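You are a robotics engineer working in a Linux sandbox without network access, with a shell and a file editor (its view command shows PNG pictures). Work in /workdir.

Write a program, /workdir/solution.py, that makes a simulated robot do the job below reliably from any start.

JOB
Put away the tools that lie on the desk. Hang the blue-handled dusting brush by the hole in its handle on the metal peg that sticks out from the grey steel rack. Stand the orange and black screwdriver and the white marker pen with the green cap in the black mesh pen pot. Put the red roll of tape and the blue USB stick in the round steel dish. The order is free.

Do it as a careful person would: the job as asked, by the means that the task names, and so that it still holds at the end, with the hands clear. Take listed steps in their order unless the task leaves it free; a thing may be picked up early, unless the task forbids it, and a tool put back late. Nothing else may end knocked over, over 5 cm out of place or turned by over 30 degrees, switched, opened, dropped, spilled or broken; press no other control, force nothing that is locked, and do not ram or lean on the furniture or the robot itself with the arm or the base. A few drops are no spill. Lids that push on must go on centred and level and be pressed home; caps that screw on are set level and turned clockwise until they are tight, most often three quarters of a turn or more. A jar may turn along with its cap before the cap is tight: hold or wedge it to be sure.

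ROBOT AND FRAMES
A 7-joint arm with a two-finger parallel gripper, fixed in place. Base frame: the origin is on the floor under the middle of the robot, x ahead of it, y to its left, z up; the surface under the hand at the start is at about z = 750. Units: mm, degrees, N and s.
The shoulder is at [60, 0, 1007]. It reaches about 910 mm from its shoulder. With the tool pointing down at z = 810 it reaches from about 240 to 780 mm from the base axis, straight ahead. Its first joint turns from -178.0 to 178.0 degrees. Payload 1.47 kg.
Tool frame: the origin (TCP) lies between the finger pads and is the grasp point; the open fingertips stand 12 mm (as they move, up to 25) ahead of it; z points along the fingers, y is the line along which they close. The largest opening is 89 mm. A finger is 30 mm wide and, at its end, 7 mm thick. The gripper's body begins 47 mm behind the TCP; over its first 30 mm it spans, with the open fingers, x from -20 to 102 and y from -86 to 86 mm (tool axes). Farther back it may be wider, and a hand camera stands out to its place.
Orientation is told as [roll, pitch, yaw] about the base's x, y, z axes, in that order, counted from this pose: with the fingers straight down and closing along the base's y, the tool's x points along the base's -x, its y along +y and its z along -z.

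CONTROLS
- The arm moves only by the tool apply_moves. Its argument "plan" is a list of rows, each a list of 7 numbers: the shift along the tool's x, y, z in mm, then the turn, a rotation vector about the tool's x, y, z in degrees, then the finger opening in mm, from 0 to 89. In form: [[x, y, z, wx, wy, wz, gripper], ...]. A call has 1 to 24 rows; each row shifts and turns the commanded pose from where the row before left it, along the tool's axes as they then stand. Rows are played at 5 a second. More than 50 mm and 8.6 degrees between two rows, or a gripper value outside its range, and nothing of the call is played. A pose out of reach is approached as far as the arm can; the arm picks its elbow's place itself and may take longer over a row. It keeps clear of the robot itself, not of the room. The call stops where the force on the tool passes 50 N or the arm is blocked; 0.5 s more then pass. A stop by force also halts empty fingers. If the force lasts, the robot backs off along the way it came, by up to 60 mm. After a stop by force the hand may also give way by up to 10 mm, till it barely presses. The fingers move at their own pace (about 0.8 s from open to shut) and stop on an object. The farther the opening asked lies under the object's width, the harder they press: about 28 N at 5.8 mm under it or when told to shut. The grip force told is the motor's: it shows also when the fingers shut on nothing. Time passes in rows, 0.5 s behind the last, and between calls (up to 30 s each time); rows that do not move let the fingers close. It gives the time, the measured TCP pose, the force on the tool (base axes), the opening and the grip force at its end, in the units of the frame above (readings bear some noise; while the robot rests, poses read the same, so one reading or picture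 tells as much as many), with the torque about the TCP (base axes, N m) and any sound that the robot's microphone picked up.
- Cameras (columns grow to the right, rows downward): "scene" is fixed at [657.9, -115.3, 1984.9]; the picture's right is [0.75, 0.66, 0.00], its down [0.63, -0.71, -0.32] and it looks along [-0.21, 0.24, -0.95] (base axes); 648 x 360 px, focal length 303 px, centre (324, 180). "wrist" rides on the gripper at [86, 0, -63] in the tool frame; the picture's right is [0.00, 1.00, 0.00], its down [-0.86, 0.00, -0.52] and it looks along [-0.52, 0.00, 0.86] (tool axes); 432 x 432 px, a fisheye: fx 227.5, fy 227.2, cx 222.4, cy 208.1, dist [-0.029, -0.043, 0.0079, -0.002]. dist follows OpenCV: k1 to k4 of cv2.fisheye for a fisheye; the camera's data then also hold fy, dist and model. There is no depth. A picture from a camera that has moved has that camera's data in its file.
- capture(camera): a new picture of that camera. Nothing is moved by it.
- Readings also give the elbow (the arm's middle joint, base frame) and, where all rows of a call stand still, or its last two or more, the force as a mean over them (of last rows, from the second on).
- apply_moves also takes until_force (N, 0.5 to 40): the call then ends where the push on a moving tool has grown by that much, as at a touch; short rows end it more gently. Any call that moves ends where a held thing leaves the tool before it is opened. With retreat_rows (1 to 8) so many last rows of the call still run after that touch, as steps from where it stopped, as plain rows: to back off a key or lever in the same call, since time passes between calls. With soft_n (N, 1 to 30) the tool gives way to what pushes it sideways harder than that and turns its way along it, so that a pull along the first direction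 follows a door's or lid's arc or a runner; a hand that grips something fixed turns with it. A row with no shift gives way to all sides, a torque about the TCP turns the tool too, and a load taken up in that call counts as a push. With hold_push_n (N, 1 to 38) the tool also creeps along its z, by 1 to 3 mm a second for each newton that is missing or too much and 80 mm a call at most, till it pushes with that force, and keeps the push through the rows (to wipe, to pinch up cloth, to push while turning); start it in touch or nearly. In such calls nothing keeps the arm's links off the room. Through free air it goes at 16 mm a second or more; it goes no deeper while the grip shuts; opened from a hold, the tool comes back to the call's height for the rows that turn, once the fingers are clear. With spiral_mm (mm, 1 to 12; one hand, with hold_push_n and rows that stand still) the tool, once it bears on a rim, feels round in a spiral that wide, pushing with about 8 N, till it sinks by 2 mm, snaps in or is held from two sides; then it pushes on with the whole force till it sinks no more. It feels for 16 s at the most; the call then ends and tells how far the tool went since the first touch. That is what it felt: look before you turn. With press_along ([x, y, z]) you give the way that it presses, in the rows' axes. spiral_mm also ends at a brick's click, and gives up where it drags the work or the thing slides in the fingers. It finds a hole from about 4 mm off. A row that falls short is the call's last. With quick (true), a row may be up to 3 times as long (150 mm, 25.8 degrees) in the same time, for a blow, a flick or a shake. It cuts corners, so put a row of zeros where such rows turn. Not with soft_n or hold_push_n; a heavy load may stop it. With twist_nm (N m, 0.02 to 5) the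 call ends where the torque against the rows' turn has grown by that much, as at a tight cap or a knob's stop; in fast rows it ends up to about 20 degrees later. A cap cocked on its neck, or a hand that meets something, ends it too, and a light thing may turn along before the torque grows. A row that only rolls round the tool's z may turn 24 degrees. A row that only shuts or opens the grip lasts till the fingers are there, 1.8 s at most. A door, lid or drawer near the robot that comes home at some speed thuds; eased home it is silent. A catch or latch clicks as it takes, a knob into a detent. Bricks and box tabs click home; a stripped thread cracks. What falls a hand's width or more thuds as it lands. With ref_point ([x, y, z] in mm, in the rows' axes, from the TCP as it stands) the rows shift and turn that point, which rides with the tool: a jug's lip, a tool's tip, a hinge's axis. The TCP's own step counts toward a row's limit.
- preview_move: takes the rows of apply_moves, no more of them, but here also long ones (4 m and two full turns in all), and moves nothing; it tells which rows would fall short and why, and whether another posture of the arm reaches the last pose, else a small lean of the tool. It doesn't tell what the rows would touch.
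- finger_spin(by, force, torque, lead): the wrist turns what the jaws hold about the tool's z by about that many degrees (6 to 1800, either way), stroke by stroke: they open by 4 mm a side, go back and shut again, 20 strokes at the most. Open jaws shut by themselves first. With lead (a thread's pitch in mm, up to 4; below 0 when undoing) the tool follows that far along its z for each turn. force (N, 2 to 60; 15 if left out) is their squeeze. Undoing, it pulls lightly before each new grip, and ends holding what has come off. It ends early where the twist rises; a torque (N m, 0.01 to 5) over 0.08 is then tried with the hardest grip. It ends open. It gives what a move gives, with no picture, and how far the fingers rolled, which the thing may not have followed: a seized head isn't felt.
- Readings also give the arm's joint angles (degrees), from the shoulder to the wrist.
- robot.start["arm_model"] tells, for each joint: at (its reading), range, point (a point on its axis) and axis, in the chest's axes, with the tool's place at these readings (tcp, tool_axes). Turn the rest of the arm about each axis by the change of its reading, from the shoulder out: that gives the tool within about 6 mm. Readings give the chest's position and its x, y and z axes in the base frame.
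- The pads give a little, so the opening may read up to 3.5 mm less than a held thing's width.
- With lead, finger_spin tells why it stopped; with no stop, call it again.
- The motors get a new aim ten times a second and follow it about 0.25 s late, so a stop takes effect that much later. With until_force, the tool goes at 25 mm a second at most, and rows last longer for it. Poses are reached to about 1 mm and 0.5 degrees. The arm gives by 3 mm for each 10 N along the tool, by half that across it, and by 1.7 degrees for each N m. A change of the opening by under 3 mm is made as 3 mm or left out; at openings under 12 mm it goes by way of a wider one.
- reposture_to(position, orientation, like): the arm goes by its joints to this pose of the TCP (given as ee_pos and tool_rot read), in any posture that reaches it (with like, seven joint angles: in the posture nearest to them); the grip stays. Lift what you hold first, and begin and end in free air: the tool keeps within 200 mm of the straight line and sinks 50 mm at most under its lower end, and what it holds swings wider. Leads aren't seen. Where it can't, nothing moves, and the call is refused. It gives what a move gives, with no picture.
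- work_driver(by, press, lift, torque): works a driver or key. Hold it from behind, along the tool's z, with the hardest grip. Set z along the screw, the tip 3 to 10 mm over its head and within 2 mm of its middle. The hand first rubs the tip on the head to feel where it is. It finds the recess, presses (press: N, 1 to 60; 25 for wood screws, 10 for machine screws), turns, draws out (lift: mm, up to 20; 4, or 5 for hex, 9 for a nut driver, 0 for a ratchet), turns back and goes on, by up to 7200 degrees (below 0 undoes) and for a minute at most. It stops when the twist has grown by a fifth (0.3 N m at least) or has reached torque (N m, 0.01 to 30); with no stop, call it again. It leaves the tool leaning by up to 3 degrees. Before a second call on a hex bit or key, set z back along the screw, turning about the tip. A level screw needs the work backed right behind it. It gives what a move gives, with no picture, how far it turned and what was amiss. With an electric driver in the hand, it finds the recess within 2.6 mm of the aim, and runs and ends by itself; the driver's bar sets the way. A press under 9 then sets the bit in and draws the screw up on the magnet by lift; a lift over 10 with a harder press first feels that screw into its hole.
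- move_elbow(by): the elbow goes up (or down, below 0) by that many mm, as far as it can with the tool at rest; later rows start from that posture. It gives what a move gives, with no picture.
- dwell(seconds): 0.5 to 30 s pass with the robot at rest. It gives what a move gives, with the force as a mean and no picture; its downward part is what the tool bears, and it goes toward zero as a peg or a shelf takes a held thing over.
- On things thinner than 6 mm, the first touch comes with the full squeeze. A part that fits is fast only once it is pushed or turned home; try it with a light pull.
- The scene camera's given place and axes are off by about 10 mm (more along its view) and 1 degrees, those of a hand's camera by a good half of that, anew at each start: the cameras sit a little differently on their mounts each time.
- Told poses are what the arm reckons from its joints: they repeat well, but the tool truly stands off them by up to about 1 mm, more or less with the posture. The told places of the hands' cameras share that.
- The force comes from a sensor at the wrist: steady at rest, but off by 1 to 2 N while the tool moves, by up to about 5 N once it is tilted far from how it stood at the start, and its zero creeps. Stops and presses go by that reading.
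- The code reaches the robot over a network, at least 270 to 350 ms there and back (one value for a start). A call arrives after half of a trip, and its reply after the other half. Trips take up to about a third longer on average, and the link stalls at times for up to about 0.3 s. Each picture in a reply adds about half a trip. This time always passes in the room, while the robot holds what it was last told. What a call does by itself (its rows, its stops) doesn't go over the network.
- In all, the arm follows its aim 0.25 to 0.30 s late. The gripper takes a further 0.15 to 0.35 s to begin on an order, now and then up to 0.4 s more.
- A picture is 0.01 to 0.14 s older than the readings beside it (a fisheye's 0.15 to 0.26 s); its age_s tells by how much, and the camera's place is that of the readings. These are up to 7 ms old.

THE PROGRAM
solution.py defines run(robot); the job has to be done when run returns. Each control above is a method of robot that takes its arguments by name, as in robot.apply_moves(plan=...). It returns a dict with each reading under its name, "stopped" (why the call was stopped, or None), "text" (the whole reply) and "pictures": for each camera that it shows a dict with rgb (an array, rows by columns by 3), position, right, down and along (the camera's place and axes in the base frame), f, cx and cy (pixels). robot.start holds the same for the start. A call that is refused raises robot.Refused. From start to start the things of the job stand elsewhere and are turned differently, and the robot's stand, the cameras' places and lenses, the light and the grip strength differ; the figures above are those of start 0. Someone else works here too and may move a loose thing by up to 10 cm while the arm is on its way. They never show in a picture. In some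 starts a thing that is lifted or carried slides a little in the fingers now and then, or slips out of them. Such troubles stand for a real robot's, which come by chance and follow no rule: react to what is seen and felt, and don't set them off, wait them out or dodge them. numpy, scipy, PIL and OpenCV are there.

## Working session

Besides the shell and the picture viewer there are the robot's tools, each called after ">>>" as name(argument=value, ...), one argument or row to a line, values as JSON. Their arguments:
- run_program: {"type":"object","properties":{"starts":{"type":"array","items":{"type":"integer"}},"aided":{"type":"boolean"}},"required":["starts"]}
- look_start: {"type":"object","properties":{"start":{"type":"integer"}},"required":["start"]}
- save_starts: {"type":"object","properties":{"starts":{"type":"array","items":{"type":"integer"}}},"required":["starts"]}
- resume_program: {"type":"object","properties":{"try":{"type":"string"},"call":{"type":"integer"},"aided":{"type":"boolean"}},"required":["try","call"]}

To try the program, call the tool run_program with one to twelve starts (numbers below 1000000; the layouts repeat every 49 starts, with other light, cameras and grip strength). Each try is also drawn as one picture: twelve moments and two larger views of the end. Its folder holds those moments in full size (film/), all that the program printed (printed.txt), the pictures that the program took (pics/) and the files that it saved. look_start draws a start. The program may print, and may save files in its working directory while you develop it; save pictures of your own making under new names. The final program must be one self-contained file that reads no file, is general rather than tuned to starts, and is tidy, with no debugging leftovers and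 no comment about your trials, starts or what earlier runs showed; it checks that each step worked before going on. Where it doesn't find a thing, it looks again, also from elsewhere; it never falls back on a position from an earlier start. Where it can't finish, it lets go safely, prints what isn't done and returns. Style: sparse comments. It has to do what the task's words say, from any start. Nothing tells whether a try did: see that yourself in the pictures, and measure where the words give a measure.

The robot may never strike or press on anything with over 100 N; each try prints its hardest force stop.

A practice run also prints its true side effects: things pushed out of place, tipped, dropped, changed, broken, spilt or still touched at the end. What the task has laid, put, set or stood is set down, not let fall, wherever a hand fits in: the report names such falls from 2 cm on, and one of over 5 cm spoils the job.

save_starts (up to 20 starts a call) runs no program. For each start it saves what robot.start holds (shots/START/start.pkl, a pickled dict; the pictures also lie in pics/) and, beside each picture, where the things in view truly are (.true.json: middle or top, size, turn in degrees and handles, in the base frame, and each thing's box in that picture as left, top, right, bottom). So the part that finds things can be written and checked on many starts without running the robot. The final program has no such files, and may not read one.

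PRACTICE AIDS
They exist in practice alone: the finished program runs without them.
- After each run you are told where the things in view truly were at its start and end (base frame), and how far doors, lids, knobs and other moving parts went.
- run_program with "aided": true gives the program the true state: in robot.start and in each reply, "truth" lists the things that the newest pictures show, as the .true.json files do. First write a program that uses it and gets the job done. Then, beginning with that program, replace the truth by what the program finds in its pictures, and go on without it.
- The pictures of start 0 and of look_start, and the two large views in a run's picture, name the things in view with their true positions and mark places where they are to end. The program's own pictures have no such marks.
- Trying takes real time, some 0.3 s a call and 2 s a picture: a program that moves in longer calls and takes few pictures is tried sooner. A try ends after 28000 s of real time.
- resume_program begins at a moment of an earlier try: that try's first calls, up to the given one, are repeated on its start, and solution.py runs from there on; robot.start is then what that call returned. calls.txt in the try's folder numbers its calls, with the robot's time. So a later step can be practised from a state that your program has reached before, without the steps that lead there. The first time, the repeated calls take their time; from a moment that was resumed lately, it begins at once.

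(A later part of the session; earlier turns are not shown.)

```bash
cd /workdir && ls && ls p runs && cat mk.sh && cat p/10_base.py p/20_view.py
```

```text
cam0.py
crop.py
lib.py
mk.sh
mo.py
mont.py
p
pics
runs
shots
solution.py
src
start0
t10.py
t11.py
t12.py
t13.py
t14.py
t15.py
t16.py
t17.py
t18.py
t19.py
t2.py
t20.py
t21.py
t22.py
t23.py
t24.py
t25.py
t26.py
t27.py
t3.py
t4.py
t5.py
t6.py
t7.py
t8.py
t9.py
tab.py
v
p:
10_base.py
20_view.py
25_find.py
26_desk.py
27_peg.py
30_arm.py
40_plan.py
50_job.py
dev.py
x_survey.py

runs:
002_start1
004_start0
005_start0
006_start0
007_start0
008_start0
009_start0
010_start0
011_start0
012_start0
013_start0
014_start0
015_start0
016_start0
017_start0
018_start0
019_start0
019_start10
019_start15
019_start19
019_start2
019_start27
020_start14
020_start2
020_start23
020_start25
020_start31
020_start34
020_start4
020_start7
021_start0
022_start0
cd /workdir; cat p/[1-9]*.py $@ > solution.py; python3 -c "import ast;ast.parse(open('solution.py').read())"
"""Puts away the tools on the desk: brush on the peg, pens in the pot, tape and USB stick in the dish."""
import itertools

import cv2
import numpy as np
from scipy import ndimage
from scipy.optimize import least_squares
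from scipy.spatial.transform import Rotation

DESK = 750.0
UP = np.array([0.0, 0.0, 1.0])
SHOULDER = np.array([60.0, 0.0, 1007.0])
CAMERA_AT = np.array([86.2, 0.0, -63.2])
CAMERA_AXES = Rotation.from_euler("xyz", [-31.05, 0, 90], degrees=True).as_matrix()
OPEN = 89.0


class Failed(Exception):
    """A step did not work."""


# ---------------------------------------------------------------- geometry

def unit(v):
    v = np.asarray(v, float)
    return v / np.linalg.norm(v)


def turn(vector):
    return Rotation.from_rotvec(vector, degrees=True).as_matrix()


def turn_vector(matrix):
    return Rotation.from_matrix(matrix).as_rotvec(degrees=True)


def level(angle):
    a = np.radians(angle)
    return np.stack([np.cos(a), np.sin(a), np.zeros_like(a)], -1)


def bearing(v):
    return np.degrees(np.arctan2(v[1], v[0]))


def wrap(angle):
    return (angle + 180) % 360 - 180


def at_height(p, z):
    return np.array([p[0], p[1], z], float)


def grid(*axes):
    return np.stack(np.meshgrid(*axes, indexing="ij"), -1).reshape(-1, len(axes)).astype(float)


def attitude(heading, pitch=0.0, roll=0.0):
    """Tool axes with the camera's side towards heading; pitch swings the fingers that way too."""
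    x = level(heading)
    down = np.c_[x, np.cross(-UP, x), -UP]
    return turn(x * roll) @ down @ turn([0, pitch, 0])


def split(R):
    """The tool's lean off the vertical, as a turn vector, and its heading."""
    axis = np.cross(-UP, R[:, 2])
    lean = axis / (np.linalg.norm(axis) + 1e-12) * np.degrees(np.arccos(np.clip(-R[2, 2], -1, 1)))
    return lean, bearing(turn(-lean) @ R[:, 0])


def stretch(p, R):
    """How far from the shoulder the wrist has to be; the arm gives about 645 mm."""
    w = (p - 247 * R[:, 2] - SHOULDER) @ R
    return np.hypot(np.hypot(w[0], w[1]) - 76, w[2])


def fingertip(width):
    """How far the fingertips stand ahead of the TCP."""
    return 55 * np.sqrt(1 - (max(width / 2 - 9, 0) / 55) ** 2) - 29.9


# ---------------------------------------------------------------- pictures

def pick(image, pixels):
    return ndimage.map_coordinates(image, [pixels[..., 1], pixels[..., 0]], order=1)


class View:
    """A picture of the hand camera; mount is the camera's true offset in its own axes (mm, degrees)."""

    def __init__(self, picture, width, mount):
        self.rgb = picture["rgb"].astype(np.float32)
        self.width, self.maps = width, None
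        self.focal = np.array([picture["f"], picture["fy"]])
        self.centre = np.array([picture["cx"], picture["cy"]])
        self.dist = picture["dist"]
        told = Rotation.from_matrix(np.c_[picture["right"], picture["down"], picture["along"]]).as_matrix()
        self.axes = told @ CAMERA_AXES.T
        self.tcp = np.array(picture["position"]) - self.axes @ CAMERA_AT
        self.set_mount(mount)

    def set_mount(self, mount):
        self.p = self.tcp + self.axes @ (CAMERA_AT + CAMERA_AXES @ mount[:3])
        self.R = self.axes @ CAMERA_AXES @ turn(mount[3:])

    def to_base(self, points):
        return self.tcp + np.asarray(points, float) @ self.axes.T

    def bend(self, angle):
        a, k = angle * angle, self.dist
        return 1 + a * (k[0] + a * (k[1] + a * (k[2] + a * k[3])))

    def project(self, points):
        q = (np.asarray(points) - self.p) @ self.R
        r = np.hypot(q[..., 0], q[..., 1]) + 1e-9
        angle = np.minimum(np.arctan2(r, q[..., 2]), 1.4)
        return q[..., :2] * (angle * self.bend(angle) / r)[..., None] * self.focal + self.centre

    def ray(self, pixels):
        m = (np.asarray(pixels, float) - self.centre) / self.focal
        angle = seen = np.linalg.norm(m, axis=-1, keepdims=True) + 1e-9
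        for _ in range(10):
            angle = np.minimum(seen / self.bend(angle), 1.4)
        return np.concatenate([m * np.sin(angle) / seen, np.cos(angle)], -1) @ self.R.T

    def hit(self, pixels, z):
        d = self.ray(pixels)
        return self.p + d * (z - self.p[2]) / np.minimum(d[..., 2:], -1e-3)

    def sample(self, image, points):
        return pick(image, self.project(points))



def edges(image, pixels, normals, reach):
    """Where the image rises most along each normal, and how steeply."""
    steps = np.arange(-reach, reach + 0.01, 0.25)
    profile = pick(image, pixels[:, None] + normals[:, None] * steps[:, None])
    slope = 4 * ndimage.gaussian_filter1d(profile, 3, axis=1, order=1, mode="nearest")
    return pixels + normals * steps[slope.argmax(1)][:, None], slope.max(1)


def find_mount(views):
    """The camera's true offset, from the outline of the open fingers in front of changing backgrounds."""
    view = views[0]
    image = np.max([v.rgb.mean(2) for v in views], 0)
    y = view.width / 2 + 0.4
    lines = np.array([[(15, y + 5.4, 8.6), (15, y + 3, 8.6)], [(12, y, 8.8), (-13, y, 8.8)],
                      [(-15, y, 6), (-15, y, -16)], [(15, y + 6.4, -3), (15, y + 6.4, 7)]])
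    lines = np.r_[lines, lines * [1, -1, 1]]
    points = view.to_base(np.linspace(lines[:, 0], lines[:, 1], 8, axis=1))
    along = np.gradient(view.project(points), axis=1)
    normals = along[..., ::-1] * [-1, 1] * np.sign(lines[:, :1, 1:2]) / np.linalg.norm(along, axis=2, keepdims=True)
    points, normals = points.reshape(-1, 3), normals.reshape(-1, 2)

    shifts = grid(*[np.arange(-21, 21.1, 1.5)] * 3)
    pixels = view.project(points - (shifts @ view.R.T)[:, None])
    light = np.log(cv2.GaussianBlur(image, (0, 0), 1) + 10)
    contrast = np.clip(pick(light, pixels + 2.5 * normals) - pick(light, pixels - 2.5 * normals), -0.5, 0.6)
    mount = np.r_[shifts[contrast.mean(1).argmax()], 0, 0, 0]

    def misfit(m):
        view.set_mount(m)
        return np.r_[((view.project(points) - found) * normals).sum(1), 3 * m[3:]]

    for reach in (4, 2.5, 2):
        view.set_mount(mount)
        found, _ = edges(image, view.project(points), normals, reach)
        mount = least_squares(misfit, mount, loss="soft_l1").x
    for v in views:
        v.set_mount(mount)
    return mount
```

```bash
cd /workdir && cat p/25_find.py p/26_desk.py p/27_peg.py
```

```text
# ---------------------------------------------------------------- finding things

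# log(red/green), log(blue/green) and the range of log(green), all against the desk's wood
COLOURS = {
    "wood": (0.0, 0.02, -1.1, 0.4),
    "blue": (-0.47, 0.72, -0.9, 0.0),
    "light": (-0.2, 0.31, -0.5, 1.0),
    "black": (-0.15, 0.26, -3.0, -0.75),
    "orange": (0.24, -0.02, -0.7, 0.1),
    "green": (-0.65, -0.12, -0.8, 0.0),
    "red": (0.68, 0.24, -1.3, -0.4),
}


def colour_maps(view):
    if view.maps is None:
        hue, saturation, value = cv2.split(cv2.cvtColor(view.rgb / 255, cv2.COLOR_RGB2HSV))
        woody = (abs(hue - 33) < 15) & (abs(saturation - 0.47) < 0.23) & (value > 0.35)
        wood = np.median(view.rgb[woody], 0) if woody.sum() > 300 else np.array([195, 158, 114])
        n = np.log((cv2.GaussianBlur(view.rgb, (0, 0), 0.6) + 8) / (wood + 8))
        r, g, b = n[..., 0], n[..., 1], n[..., 2]
        far = np.array([(r - g - a) ** 2 + (b - g - c) ** 2 + 0.4 * (g - np.clip(g, low, high)) ** 2
                        for a, c, low, high in COLOURS.values()])
        like = np.exp(-(far - far.min(0)) / 0.015)
        maps = dict(zip(COLOURS, like / like.sum(0)), dark=np.clip(-n.max(2) / 0.7, 0, 1))
        maps["grey"] = maps["light"] + maps["black"]
        rows, columns = np.indices(g.shape)
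        seen = np.hypot(columns - view.centre[0], rows - view.centre[1]) < 210
        seen &= rows < view.project(view.to_base([38, 0, -47]))[1]
        view.maps = {name: cv2.GaussianBlur(np.float32(m * seen), (0, 0), 0.7) for name, m in maps.items()}
    return view.maps


class Patch:
    """An area of one colour at a height over the thing's foot; its outlines run anticlockwise."""

    def __init__(self, colour, height, *outlines):
        at, ahead = [], []
        for corners in outlines:
            corners = np.r_[corners, corners[:1]]
            way = np.r_[0, np.cumsum(np.linalg.norm(np.diff(corners, axis=0), axis=1))]
            marks = (np.arange(28) + 0.5) * way[-1] / 28
            for store, m in ((at, marks), (ahead, marks + 0.1)):
                store.extend(np.c_[np.interp(m, way, corners[:, 0]), np.interp(m, way, corners[:, 1]), m * 0 + height])
        self.colour, self.points = colour, np.array(at)
        self.normals = np.cross((ahead - self.points) * 10, UP)


def bar(*profile):
    side = np.array(profile, float)
    return np.r_[side * [1, -1], side[::-1]]


def circle(radius):
    return radius * level(np.arange(0, 360, 10))[:, :2]


class Kind:
    """A thing's looks, with x along its length; seed lies on its first patch, least is the match it needs."""

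    def __init__(self, name, height, seed, least, patches, strict=0.0):
        self.name, self.height, self.seed, self.patches = name, height, np.array(seed, float), patches
        self.least, self.strict = least, strict
        self.outline = np.concatenate([patch.points for patch in patches]) * [1, 1, 0]
        self.round = np.ptp(self.outline[:, 0]) < 1.2 * np.ptp(self.outline[:, 1])
        self.reach = np.linalg.norm(self.outline, axis=1).max()

    def match(self, view, origins, axes, margin):
        """How well the outlines fit the picture, for each pose."""
        roots = []
        for patch in self.patches:
            pairs = np.r_[patch.points - margin * patch.normals, patch.points + margin * patch.normals]
            points = origins[..., None, :] + pairs @ np.swapaxes(axes, -1, -2)
            step = np.subtract(*np.split(view.sample(colour_maps(view)[patch.colour], points), 2, axis=-1))
            roots.append(np.sqrt(np.maximum(step.mean(-1) - self.strict * step.std(-1), 0) + 0.005))
        return np.mean(roots, 0) ** 2


BRUSH = Kind("brush", 17, (-30, 0, 10), 0.3, [
    Patch("blue", 10, bar((-114, 4), (-107, 12), (-85, 15.5), (-60, 13), (-35, 9), (-15, 14), (15, 24))),
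    Patch("light", 14, bar((15, 25), (55, 25))),
    Patch("dark", 11, bar((55, 25), (109, 25)))])
SCREWDRIVER = Kind("screwdriver", 31, (-12, 0, 18), 0.3, [
    Patch("orange", 18, bar((-24, 12), (0, 12))),
    Patch("orange", 18, bar((-103, 7), (-87, 16))),
    Patch("dark", 18, bar((-87, 16), (-60, 16), (-24, 13))),
    Patch("grey", 10, bar((0, 3), (98, 3)))])
MARKER = Kind("marker", 18, (28, 0, 10), 0.35, [
    Patch("green", 10, bar((22, 9.5), (69, 9)), bar((-68, 7), (-60, 8))),
    Patch("light", 10, bar((-60, 8.5), (20, 8.5)))])
TAPE = Kind("tape", 19, (25, 0, 19), 0.35, [
    Patch("red", 18, circle(31), circle(20)[::-1])])
STICK = Kind("USB stick", 9, (-20, 0, 7), 0.42, [
    Patch("blue", 7, bar((-29, 9), (16, 9))),
    Patch("grey", 6, bar((17, 6), (29, 6)))], strict=0.7)
POT = Kind("pen pot", 98, (39, 0, 97), 0.28, [
    Patch("dark", 97, circle(41), circle(36.5)[::-1]),
    Patch("dark", 97, circle(41)),
    Patch("black", 5, circle(40))])
DISH = Kind("dish", 42, (0, 0, 17), 0.35, [Patch("grey", 42, circle(74))])
POT_FLOOR, DISH_FLOOR = DESK + 7, DESK + 17


class Thing:
    def __init__(self, kind, at, yaw, score=0.0):
        self.kind, self.at, self.yaw, self.score = kind, at, 0.0 if kind.round else yaw, score

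    def columns(self):
        """Upright cylinders that cover it, as rows of x, y, top and radius."""
        kind = self.kind
        spine = np.array([[0, kind.reach]]) if kind.round else kind.outline[kind.outline[:, 1] > 0, :2]
        return np.c_[self.at + spine[:, :1] * level(self.yaw) + kind.height * UP, spine[:, 1]]


def lying(yaw):
    return np.stack([level(yaw), level(yaw + 90), level(yaw) * 0 + UP], -1)


def climb(score, start, steps, rounds=12):
    """Pattern search; score takes many rows of parameters at once."""
    best, steps = np.array(start, float), np.array(steps, float)
    moves = grid(*[(0, -1, 1) if step else (0,) for step in steps])
    for _ in range(rounds):
        values = score(best + moves * steps)
        best = best + moves[values.argmax()] * steps
        steps = steps if values.argmax() else steps / 2
    return best, values.max()


def find(view, kind, allowed, floor=DESK):
    """The best match for a thing that lies at an allowed place, or None."""
    pixels = np.argwhere(colour_maps(view)[kind.patches[0].colour] > 0.4)[:, ::-1]
    seeds = np.unique(np.round(view.hit(pixels, floor + kind.seed[2])[:, :2] / 4), axis=0) * 4
    seeds = seeds[allowed(np.c_[seeds, np.full(len(seeds), floor)]) & (np.hypot(*(seeds - view.p[:2]).T) < 500)]
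    if not len(seeds):
        return None
    yaws = np.arange(0, 360, 90 if kind.round else 7.5)

    def origins(poses):
        return np.c_[poses[:, :2], np.full(len(poses), floor)] - kind.seed[0] * level(poses[:, 2])

    def fit(poses, margin):
        return kind.match(view, origins(poses), lying(poses[:, 2]), margin)

    poses = np.concatenate([np.c_[seeds, np.full(len(seeds), yaw)] for yaw in yaws])
    scores = np.concatenate([fit(part, 4) for part in np.split(poses, len(yaws))])
    best = None
    for _ in range(4):
        pose = poses[scores.argmax()]
        scores[np.linalg.norm(origins(poses) - origins(pose[None]), axis=1) < 12] = -1
        spin = 0 if kind.round else 1
        pose, _ = climb(lambda q: fit(q, 3), pose, (2, 2, 3 * spin), 6)
        pixel = np.linalg.norm(origins(pose[None]) - view.p) / view.focal[0]
        pose, score = climb(lambda q: fit(q, 1.2 * pixel) + fit(q, 2 * pixel), pose, (1, 1, spin))
        if best is None or score / 2 > best.score:
            best = Thing(kind, origins(pose[None])[0], pose[2], score / 2)
    return best if best.score > kind.least else None


class Desk:
    """The desk's front left corner and edges, from where a picture shows its wood."""

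    def __init__(self, view):
        wood = grid(np.arange(-300, 1100, 4), np.arange(-900, 1000, 4), [DESK])
        wood = wood[np.hypot(wood[:, 0], wood[:, 1]) < 1000]
        bright = colour_maps(view)["wood"] * (colour_maps(view)["dark"] < 0.4)
        wood = wood[view.sample(bright, wood) > 0.7]
        if len(wood) < 2000:
            raise Failed("the desk is not in view")

        def edge(distances):
            counts, marks = np.histogram(distances, np.arange(-1000, 1000, 2))
            rise = np.convolve(counts, [1] * 10 + [-1] * 10, "same")
            return rise.max(), marks[rise.argmax()]

        fronts = {angle: edge(wood @ level(angle)) for angle in np.arange(-90, 120, 0.5)}
        self.heading = max(fronts, key=lambda angle: fronts[angle][0] * (fronts[angle][1] > 100))
        self.axes = np.array([level(self.heading - 90), level(self.heading), UP])
        front = fronts[self.heading][1]
        left = edge(wood[wood @ self.axes[1] < front + 400] @ self.axes[0])[1]
        self.corner = [left, front, 0] @ self.axes

    def at(self, places):
        """Base coordinates of places given as along the front edge, inward and height."""
        return self.corner + np.asarray(places, float) @ self.axes

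    def holds(self, points, depth):
        along, inward, _ = ((points - self.corner) @ self.axes.T).T
        return (along > -20) & (along < 900) & (inward > -20) & (inward < depth)


def thin_and_bright(view, size):
    light = cv2.GaussianBlur(view.rgb.mean(2), (0, 0), 0.8)
    tops = cv2.morphologyEx(light, cv2.MORPH_TOPHAT, cv2.getStructuringElement(cv2.MORPH_ELLIPSE, (size, size)))
    return cv2.GaussianBlur(tops, (0, 0), 1.5) / np.median(light[light > 15])


def find_peg(views, places, inward):
    """The place where all views show the bright, upturned end of a rod that runs inward from it."""
    maps = [thin_and_bright(view, 17) for view in views]
    rod = np.array([a * inward - min(a, 18) * UP for a in range(8, 72, 8)])

    def fit(tips):
        ends = [view.sample(m, tips) for view, m in zip(views, maps)]
        rods = [np.sqrt(view.sample(m, tips[:, None] + rod)).mean(1) ** 2 for view, m in zip(views, maps)]
        return np.sqrt(np.prod(ends, 0) * np.prod(rods, 0)) ** (1 / len(views))

    ends = np.min([view.sample(m, places) for view, m in zip(views, maps)], 0)
    places = places[np.argsort(ends)[-3000:]]
    return climb(fit, places[fit(places).argmax()], (2, 2, 2))


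def find_peg_end(views, guess):
    """The middle of the peg's end face, from close views that face it."""
    axes = views[0].axes
    ring = level(np.arange(0, 360, 10)) @ axes.T

    def fit(shifts):
        middles = guess + (shifts @ axes.T)[:, None]
        steps = [view.sample(view.rgb[..., 2], middles + 3.4 * ring) - view.sample(view.rgb[..., 2], middles + 4.5 * ring)
                 for view in views]
        return np.sqrt(np.maximum(steps, 0)).mean((0, 2))

    shifts = grid(np.arange(-9, 9.1, 0.6), np.arange(-9, 9.1, 0.6), np.arange(-12, 14.1, 1.3))
    shift, score = climb(fit, shifts[fit(shifts).argmax()], (0.3, 0.3, 0.6))
    return guess + axes @ shift, score


def find_hole(view):
    """The middle of the hole on the near face of the held brush, in the tool's axes."""
    side = np.array([(-35, 14.6), (-30, 15.25), (-25, 15.6), (-20, 15.65), (-15, 15.55), (-10, 15.3), (-5, 14.6),
                     (0, 13.8), (4, 12.7), (8, 10.6), (11.3, 6.8)])
    rim = np.r_[side * [1, -1], [(13.3, 0)], side[::-1]]
    ring = level(np.arange(0, 360, 15))
    points = np.r_[np.c_[rim, np.full(len(rim), 7)], 4.25 * ring]
    normals = np.cross(np.c_[np.gradient(rim, axis=0), np.zeros(len(rim))], UP)
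    normals = np.r_[normals / np.linalg.norm(normals, axis=1, keepdims=True), -ring]
    image = view.rgb[..., 0] - view.rgb[..., 2]

    def pixels(poses, margin=0.0):
        """A brush that has shifted has swung about the finger pads."""
        swing = np.arctan2(10.5 - poses[:, 2], poses[:, 0])
        axes = Rotation.from_euler("zy", np.c_[np.radians(poses[:, 3]), swing]).as_matrix()
        return view.project(view.to_base(poses[:, None, :3] + (points + margin * normals) @ axes.swapaxes(1, 2)))

    poses = grid(np.arange(40, 86, 1.2), np.arange(-5, 5.1, 1), np.arange(-14, 40, 2), [0])
    steps = np.clip(pick(image, pixels(poses, 1.3)) - pick(image, pixels(poses, -1.3)), -20, 40)
    pose = poses[steps.mean(1).argmax()]
    for reach in (4, 3, 2):
        at, out = pixels(pose[None])[0], pixels(pose[None], 1)[0]
        out = (out - at) / np.linalg.norm(out - at, axis=1, keepdims=True)
        found, strength = edges(image, at, out, reach)
        fit = least_squares(lambda q: ((pixels(q[None])[0] - found) * out).sum(1), pose, loss="cauchy", f_scale=0.4)
        pose = fit.x
    if np.median(abs(fit.fun)) > 0.5 or np.median(strength[len(rim):]) < 4:
        raise Failed("the hole in the brush is not in view")
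    return pose[:3]
```

```bash
cd /workdir && cat p/30_arm.py p/40_plan.py
```

```text
# ---------------------------------------------------------------- arm

class Arm:
    def __init__(self, robot):
        self.robot = robot
        self.state = robot.start
        self.opening = OPEN
        self.mount = np.zeros(6)

    @property
    def pose(self):
        R = Rotation.from_euler("xyz", self.state["tool_rot"], degrees=True).as_matrix()
        return np.array(self.state["ee_pos"], float), R * [-1, 1, -1]

    @property
    def width(self):
        return self.state["grip_width"]

    @property
    def force(self):
        return np.array(self.state.get("mean force", self.state["contact_force"]), float)

    def route(self, goals, step, angle):
        """Poses through the goals; the hand turns the way that keeps the last joint off its limits."""
        p, R = self.pose
        lean, heading = split(R)
        roll = -self.state["joint angles"][6]
        twist = roll + wrap(heading - bearing(p - SHOULDER) - roll)
        poses = [(p, R)]
        for p1, R1 in goals:
            lean1, heading1 = split(R1)
            twist1 = wrap(heading1 - bearing(p1 - SHOULDER))
            if abs(twist1 - twist) > 300 and abs(twist1) > 150:
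                twist1 = twist + wrap(twist1 - twist)
            swing = twist1 - twist + wrap(bearing(p1 - SHOULDER) - bearing(p - SHOULDER))
            count = 1 + int(max(np.linalg.norm(p1 - p) / step, np.hypot(swing, np.linalg.norm(lean1 - lean)) / angle))
            for t in np.arange(1, count + 1) / count:
                poses.append((p + t * (p1 - p), turn(lean + t * (lean1 - lean)) @ attitude(heading + t * swing)))
            p, lean, heading, twist = p1, lean1, heading1, twist1
        return poses

    def rows(self, poses):
        return [[*((p1 - p) @ R).tolist(), *turn_vector(R.T @ R1).tolist(), self.opening]
                for (p, R), (p1, R1) in zip(poses, poses[1:])]

    def reaches(self, *goals):
        rows = self.rows(self.route(goals, 400, 45))
        return "every row is in reach" in self.robot.preview_move(plan=rows[:24])["text"]

    def play(self, rows, **options):
        for i in range(0, len(rows), 24):
            self.state = self.robot.apply_moves(plan=rows[i:i + 24], **options)
            if self.state["stopped"]:
                return False
        return True

    def still(self, count):
        return [[0, 0, 0, 0, 0, 0, self.opening]] * count

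    def move(self, *goals, step=40):
        self.play(self.rows(self.route(goals, step, 7)) + self.still(2))
        p, R = self.pose
        if np.linalg.norm(p - goals[-1][0]) > 6 or np.linalg.norm(turn_vector(R.T @ goals[-1][1])) > 3:
            raise Failed(f"the arm fell short ({self.state['stopped']})")

    def feel(self, shift, force):
        """Moves straight on, slowly at the end, until it touches something; tells whether it did."""
        p, R = self.pose
        shift = np.asarray(shift, float)
        slow = p + shift * max(0, 1 - 22 / np.linalg.norm(shift))
        marks = np.r_[np.linspace(p, slow, 2 + int(np.linalg.norm(slow - p) / 10))[:-1], np.linspace(slow, p + shift, 11)]
        touched = not self.play(self.rows([(mark, R) for mark in marks]), until_force=force)
        self.play(self.still(2))
        return touched

    def grip(self, opening):
        self.opening = float(opening)
        self.play(self.still(1))

    def look(self):
        self.state = self.robot.dwell(seconds=0.5)
        return View(self.robot.capture(camera="wrist")["pictures"]["wrist"], self.width, self.mount)



# ---------------------------------------------------------------- planning

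def hand_points(width):
    y, tip = width / 2, fingertip(width)
    half = np.r_[grid((-15, 0, 15), (y, y + 7), (tip,)), grid((-15, 15), (y + 10,), (tip - 14, tip - 30)),
                 grid((-15, 15), (y + 26,), (tip - 44,)), grid((-20, 20), (y + 42,), (-47, -77)),
                 grid((-20, 20), (0, 30), (-47,)), grid((-40, 40), (0, 45), (-80, -130, -180, -240)),
                 grid((50, 75, 102), (0, 25), (-47, -90))]
    return np.r_[half, half * [1, -1, 1]]


def clearance(points, columns):
    """Distance of each point from the nearest upright cylinder."""
    if not len(columns):
        return np.full(points.shape[:-1], 1000.0)
    offset = points[..., None, :] - columns[:, :3]
    return np.maximum(np.hypot(offset[..., 0], offset[..., 1]) - columns[:, 3], offset[..., 2]).min(-1)


def strain(p, R):
    """A cost that grows near the limits of the arm."""
    twist = abs(wrap(split(R)[1] - bearing(p - SHOULDER)))
    far = stretch(p, R)
    if far > 642 or twist > 172:
        return np.inf
    return max(far - 610, 0) / 15 + max(280 - far, 0) / 30 + max(twist - 120, 0) / 40


def overhead(point, height):
    """A pose from which the camera looks down on the point."""
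    out = point - SHOULDER
    R = attitude(bearing(out), np.clip((np.hypot(*out[:2]) - 200) / 12, 10, 33))
    return at_height(point, DESK + height) - R @ CAMERA_AT, R


class Grasp:
    """A way to hold a lying thing: where along it, how wide it is there, and how the hand is turned to it."""

    def __init__(self, kind, along, width, spare, yaw, pitch, roll=0):
        self.kind, self.along, self.width, self.opening = kind, along, width, width + 2 * spare
        self.R = attitude(yaw, pitch, roll)
        self.foot = np.array([-np.sign(along), 0, 0])
        middle = np.array([along, 0, kind.height / 2])
        aim = middle + 17 * np.sin(np.radians(pitch)) * level(yaw)
        pads = np.concatenate([grid((-15, 15), (-w / 2 - 7, w / 2 + 7), (fingertip(w),)) for w in (width, self.opening)])
        height = (1.0 if roll else 2.0) - (pads @ self.R[2]).min()
        self.p = aim + (height - aim[2]) / self.R[2, 2] * self.R[:, 2]
        self.bite = ((self.p - middle + pads[:4] @ self.R.T) @ attitude(yaw, 0, roll)[:, 2]).max()

    def pose(self, at, axes):
        """The tool's pose when the thing's foot is at that place, with those axes."""
        return at + axes @ self.p, axes @ self.R

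    def on(self, thing):
        return self.pose(thing.at, lying(thing.yaw))

    def carried(self):
        """The thing's outline in the tool's axes."""
        return (self.kind.outline[::3] - self.p) @ self.R


def grasps(kind, any_way):
    """The ways to hold a kind of thing, with what speaks against each; any_way adds those that only serve to shift it."""
    options = itertools.product
    if kind is BRUSH and any_way:
        for (along, width), spare, yaw, pitch, roll in options(
                ((-5, 38), (35, 51), (-40, 26), (-80, 31)), (10, 6), (0, 180), (0, 20, -20), (0, -12, 12)):
            cost = abs(along) / 40 + abs(pitch) / 20 + abs(roll) / 6 + (spare < 10)
            yield cost, Grasp(kind, along, width, spare, yaw, pitch, roll)
    elif kind is BRUSH:
        for spare, skew in options((11, 7), (0, -6, 6, -11, 11)):
            yield abs(skew) / 4 + (spare < 10), Grasp(kind, -40.5, 26, spare, 180 + skew, 0)
    elif kind is TAPE:
        for spare, yaw, pitch in options((10, 6), range(0, 360, 15), (12, 20, 28, 36, 0, -15)):
            yield abs(pitch - 12) / 20 + (spare < 10), Grasp(kind, 0, 62, spare, yaw, pitch)
    elif kind is STICK:
        for spare, yaw, pitch in options((10, 6), range(0, 360, 90), (12, 0, -12, 24, -24)):
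            along, width = (0, 58) if yaw % 180 else (-5, 18)
            yield abs(pitch - 10) / 15 + (spare < 10) + 3 * (width > 18), Grasp(kind, along, width, spare, yaw, pitch)
    else:
        holds = ((-58, 31),) if kind is SCREWDRIVER else ((54, 18), (-54, 18), (5, 18))[:2 + any_way]
        for (along, width), spare, side, tilt, roll in options(
                holds, (10, 5), (1, -1), (36, 26, 14, 0, -12, -26), (0, -8, 8, -15, 15, -21, 21)):
            cost = (36 - tilt) / 16 + abs(roll) / 5 + (spare < 10) + 0.7 * (side < 0) + 0.5 * (along != holds[0][0])
            if any_way or tilt > -20:
                yield cost, Grasp(kind, along, width, spare, 0 if along * side < 0 else 180, tilt * side, roll)


def grasp_cost(grasp, thing, columns):
    p, R = grasp.on(thing)
    cost = strain(p, R) + strain(p + 90 * UP, R)
    if cost == np.inf or grasp.bite < 2.4:
        return np.inf
    points = hand_points(grasp.opening)
    hand = p + points @ R.T
    room = min(clearance(hand, columns).min(), hand[points[:, 2] < -40, 2].min() - DESK - 10)
    return cost + max(14 - room, 0) / 4 + max(6 - grasp.bite, 0) / 2 if room > 1 else np.inf


def dish_places(grasp, dish, others):
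    """Poses that lay the held thing on the dish's floor, best first, each with the thing as it will lie."""
    kind = grasp.kind
    offsets = np.concatenate([radius * level(np.arange(0, 360, 30)) for radius in (8, 14, 20, 26, 33)])
    fingers = hand_points(grasp.width + 6) @ grasp.R.T + grasp.p
    points = np.r_[kind.outline[::2], fingers[fingers[:, 2] < 30]]
    found = []
    for yaw in np.arange(0, 360, 15.0):
        moved = points @ lying(yaw).T + offsets[:, None]
        wall = (60 + 0.4 * np.minimum(moved[..., 2], 25) - np.hypot(moved[..., 0], moved[..., 1])).min(1)
        room = np.minimum(wall, clearance(moved + at_height(dish.at, DISH_FLOOR), others).min(1))
        costs = -np.minimum(room, 6) / 1.5 - (0 if len(others) else np.linalg.norm(offsets, axis=1) / 8)
        for i in np.argsort(costs)[:3]:
            laid = Thing(kind, at_height(dish.at + offsets[i], DISH_FLOOR), yaw)
            p, R = grasp.pose(laid.at, lying(yaw))
            away = R[:, 2] @ unit(at_height(p - SHOULDER, 0))
            found.append((costs[i] + strain(p + 50 * UP, R) - 4 * away, p, R, laid))
    return [entry[1:] for entry in sorted(found, key=lambda entry: entry[0]) if entry[0] < np.inf]


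def pot_places(grasp, pot, columns, others):
    """Poses that stand the held pen on the pot's floor, best first, each with its foot and its axis."""
    kind, found = grasp.kind, []
    length = (kind.outline @ grasp.foot).max()
    foot = length * grasp.foot + (9 if kind is MARKER else 5) * UP
    axis = unit(foot - [grasp.along, 0, kind.height / 2])
    hand = hand_points(grasp.width + 14)
    columns = np.r_[columns, np.c_[pot.at + 39 * level(np.arange(0, 360, 10)) + POT.height * UP, np.full(36, 3)]]
    for heading, lean, aside in itertools.product(range(0, 360, 15), (22, 16, 10), (0, -16, 16) if others else (0,)):
        across = level(heading + 90)
        down = turn(across * (90 - lean)) @ level(heading)
        axes = turn(across * (90 - lean - np.degrees(np.arcsin(-axis[2])))) @ lying(heading - bearing(axis))
        end = at_height(pot.at, POT_FLOOR) + aside * across + 55 * np.tan(np.radians(lean)) * level(heading)
        p, R = grasp.pose(end - axes @ foot, axes)
        cost = strain(p, R) + strain(p - 115 * down, R) + abs(lean - 22) / 15 + split(R)[0] @ split(R)[0] / 2500
        if cost == np.inf:
            continue
        room = clearance(p + hand @ R.T, columns).min()
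        line = end - np.arange(0, 130, 6)[:, None] * down
        gap = min([np.linalg.norm(line[:, None] - other, axis=2).min() for other in others], default=20)
        if room > 3:
            cost += max(14 - room, 0) / 4 + max(18 - gap, 0) / 3 - R[:, 2] @ unit(at_height(p - SHOULDER, 0))
            found.append((cost, p, R, end, down))
    return [entry[1:] for entry in sorted(found, key=lambda entry: entry[0])]
```

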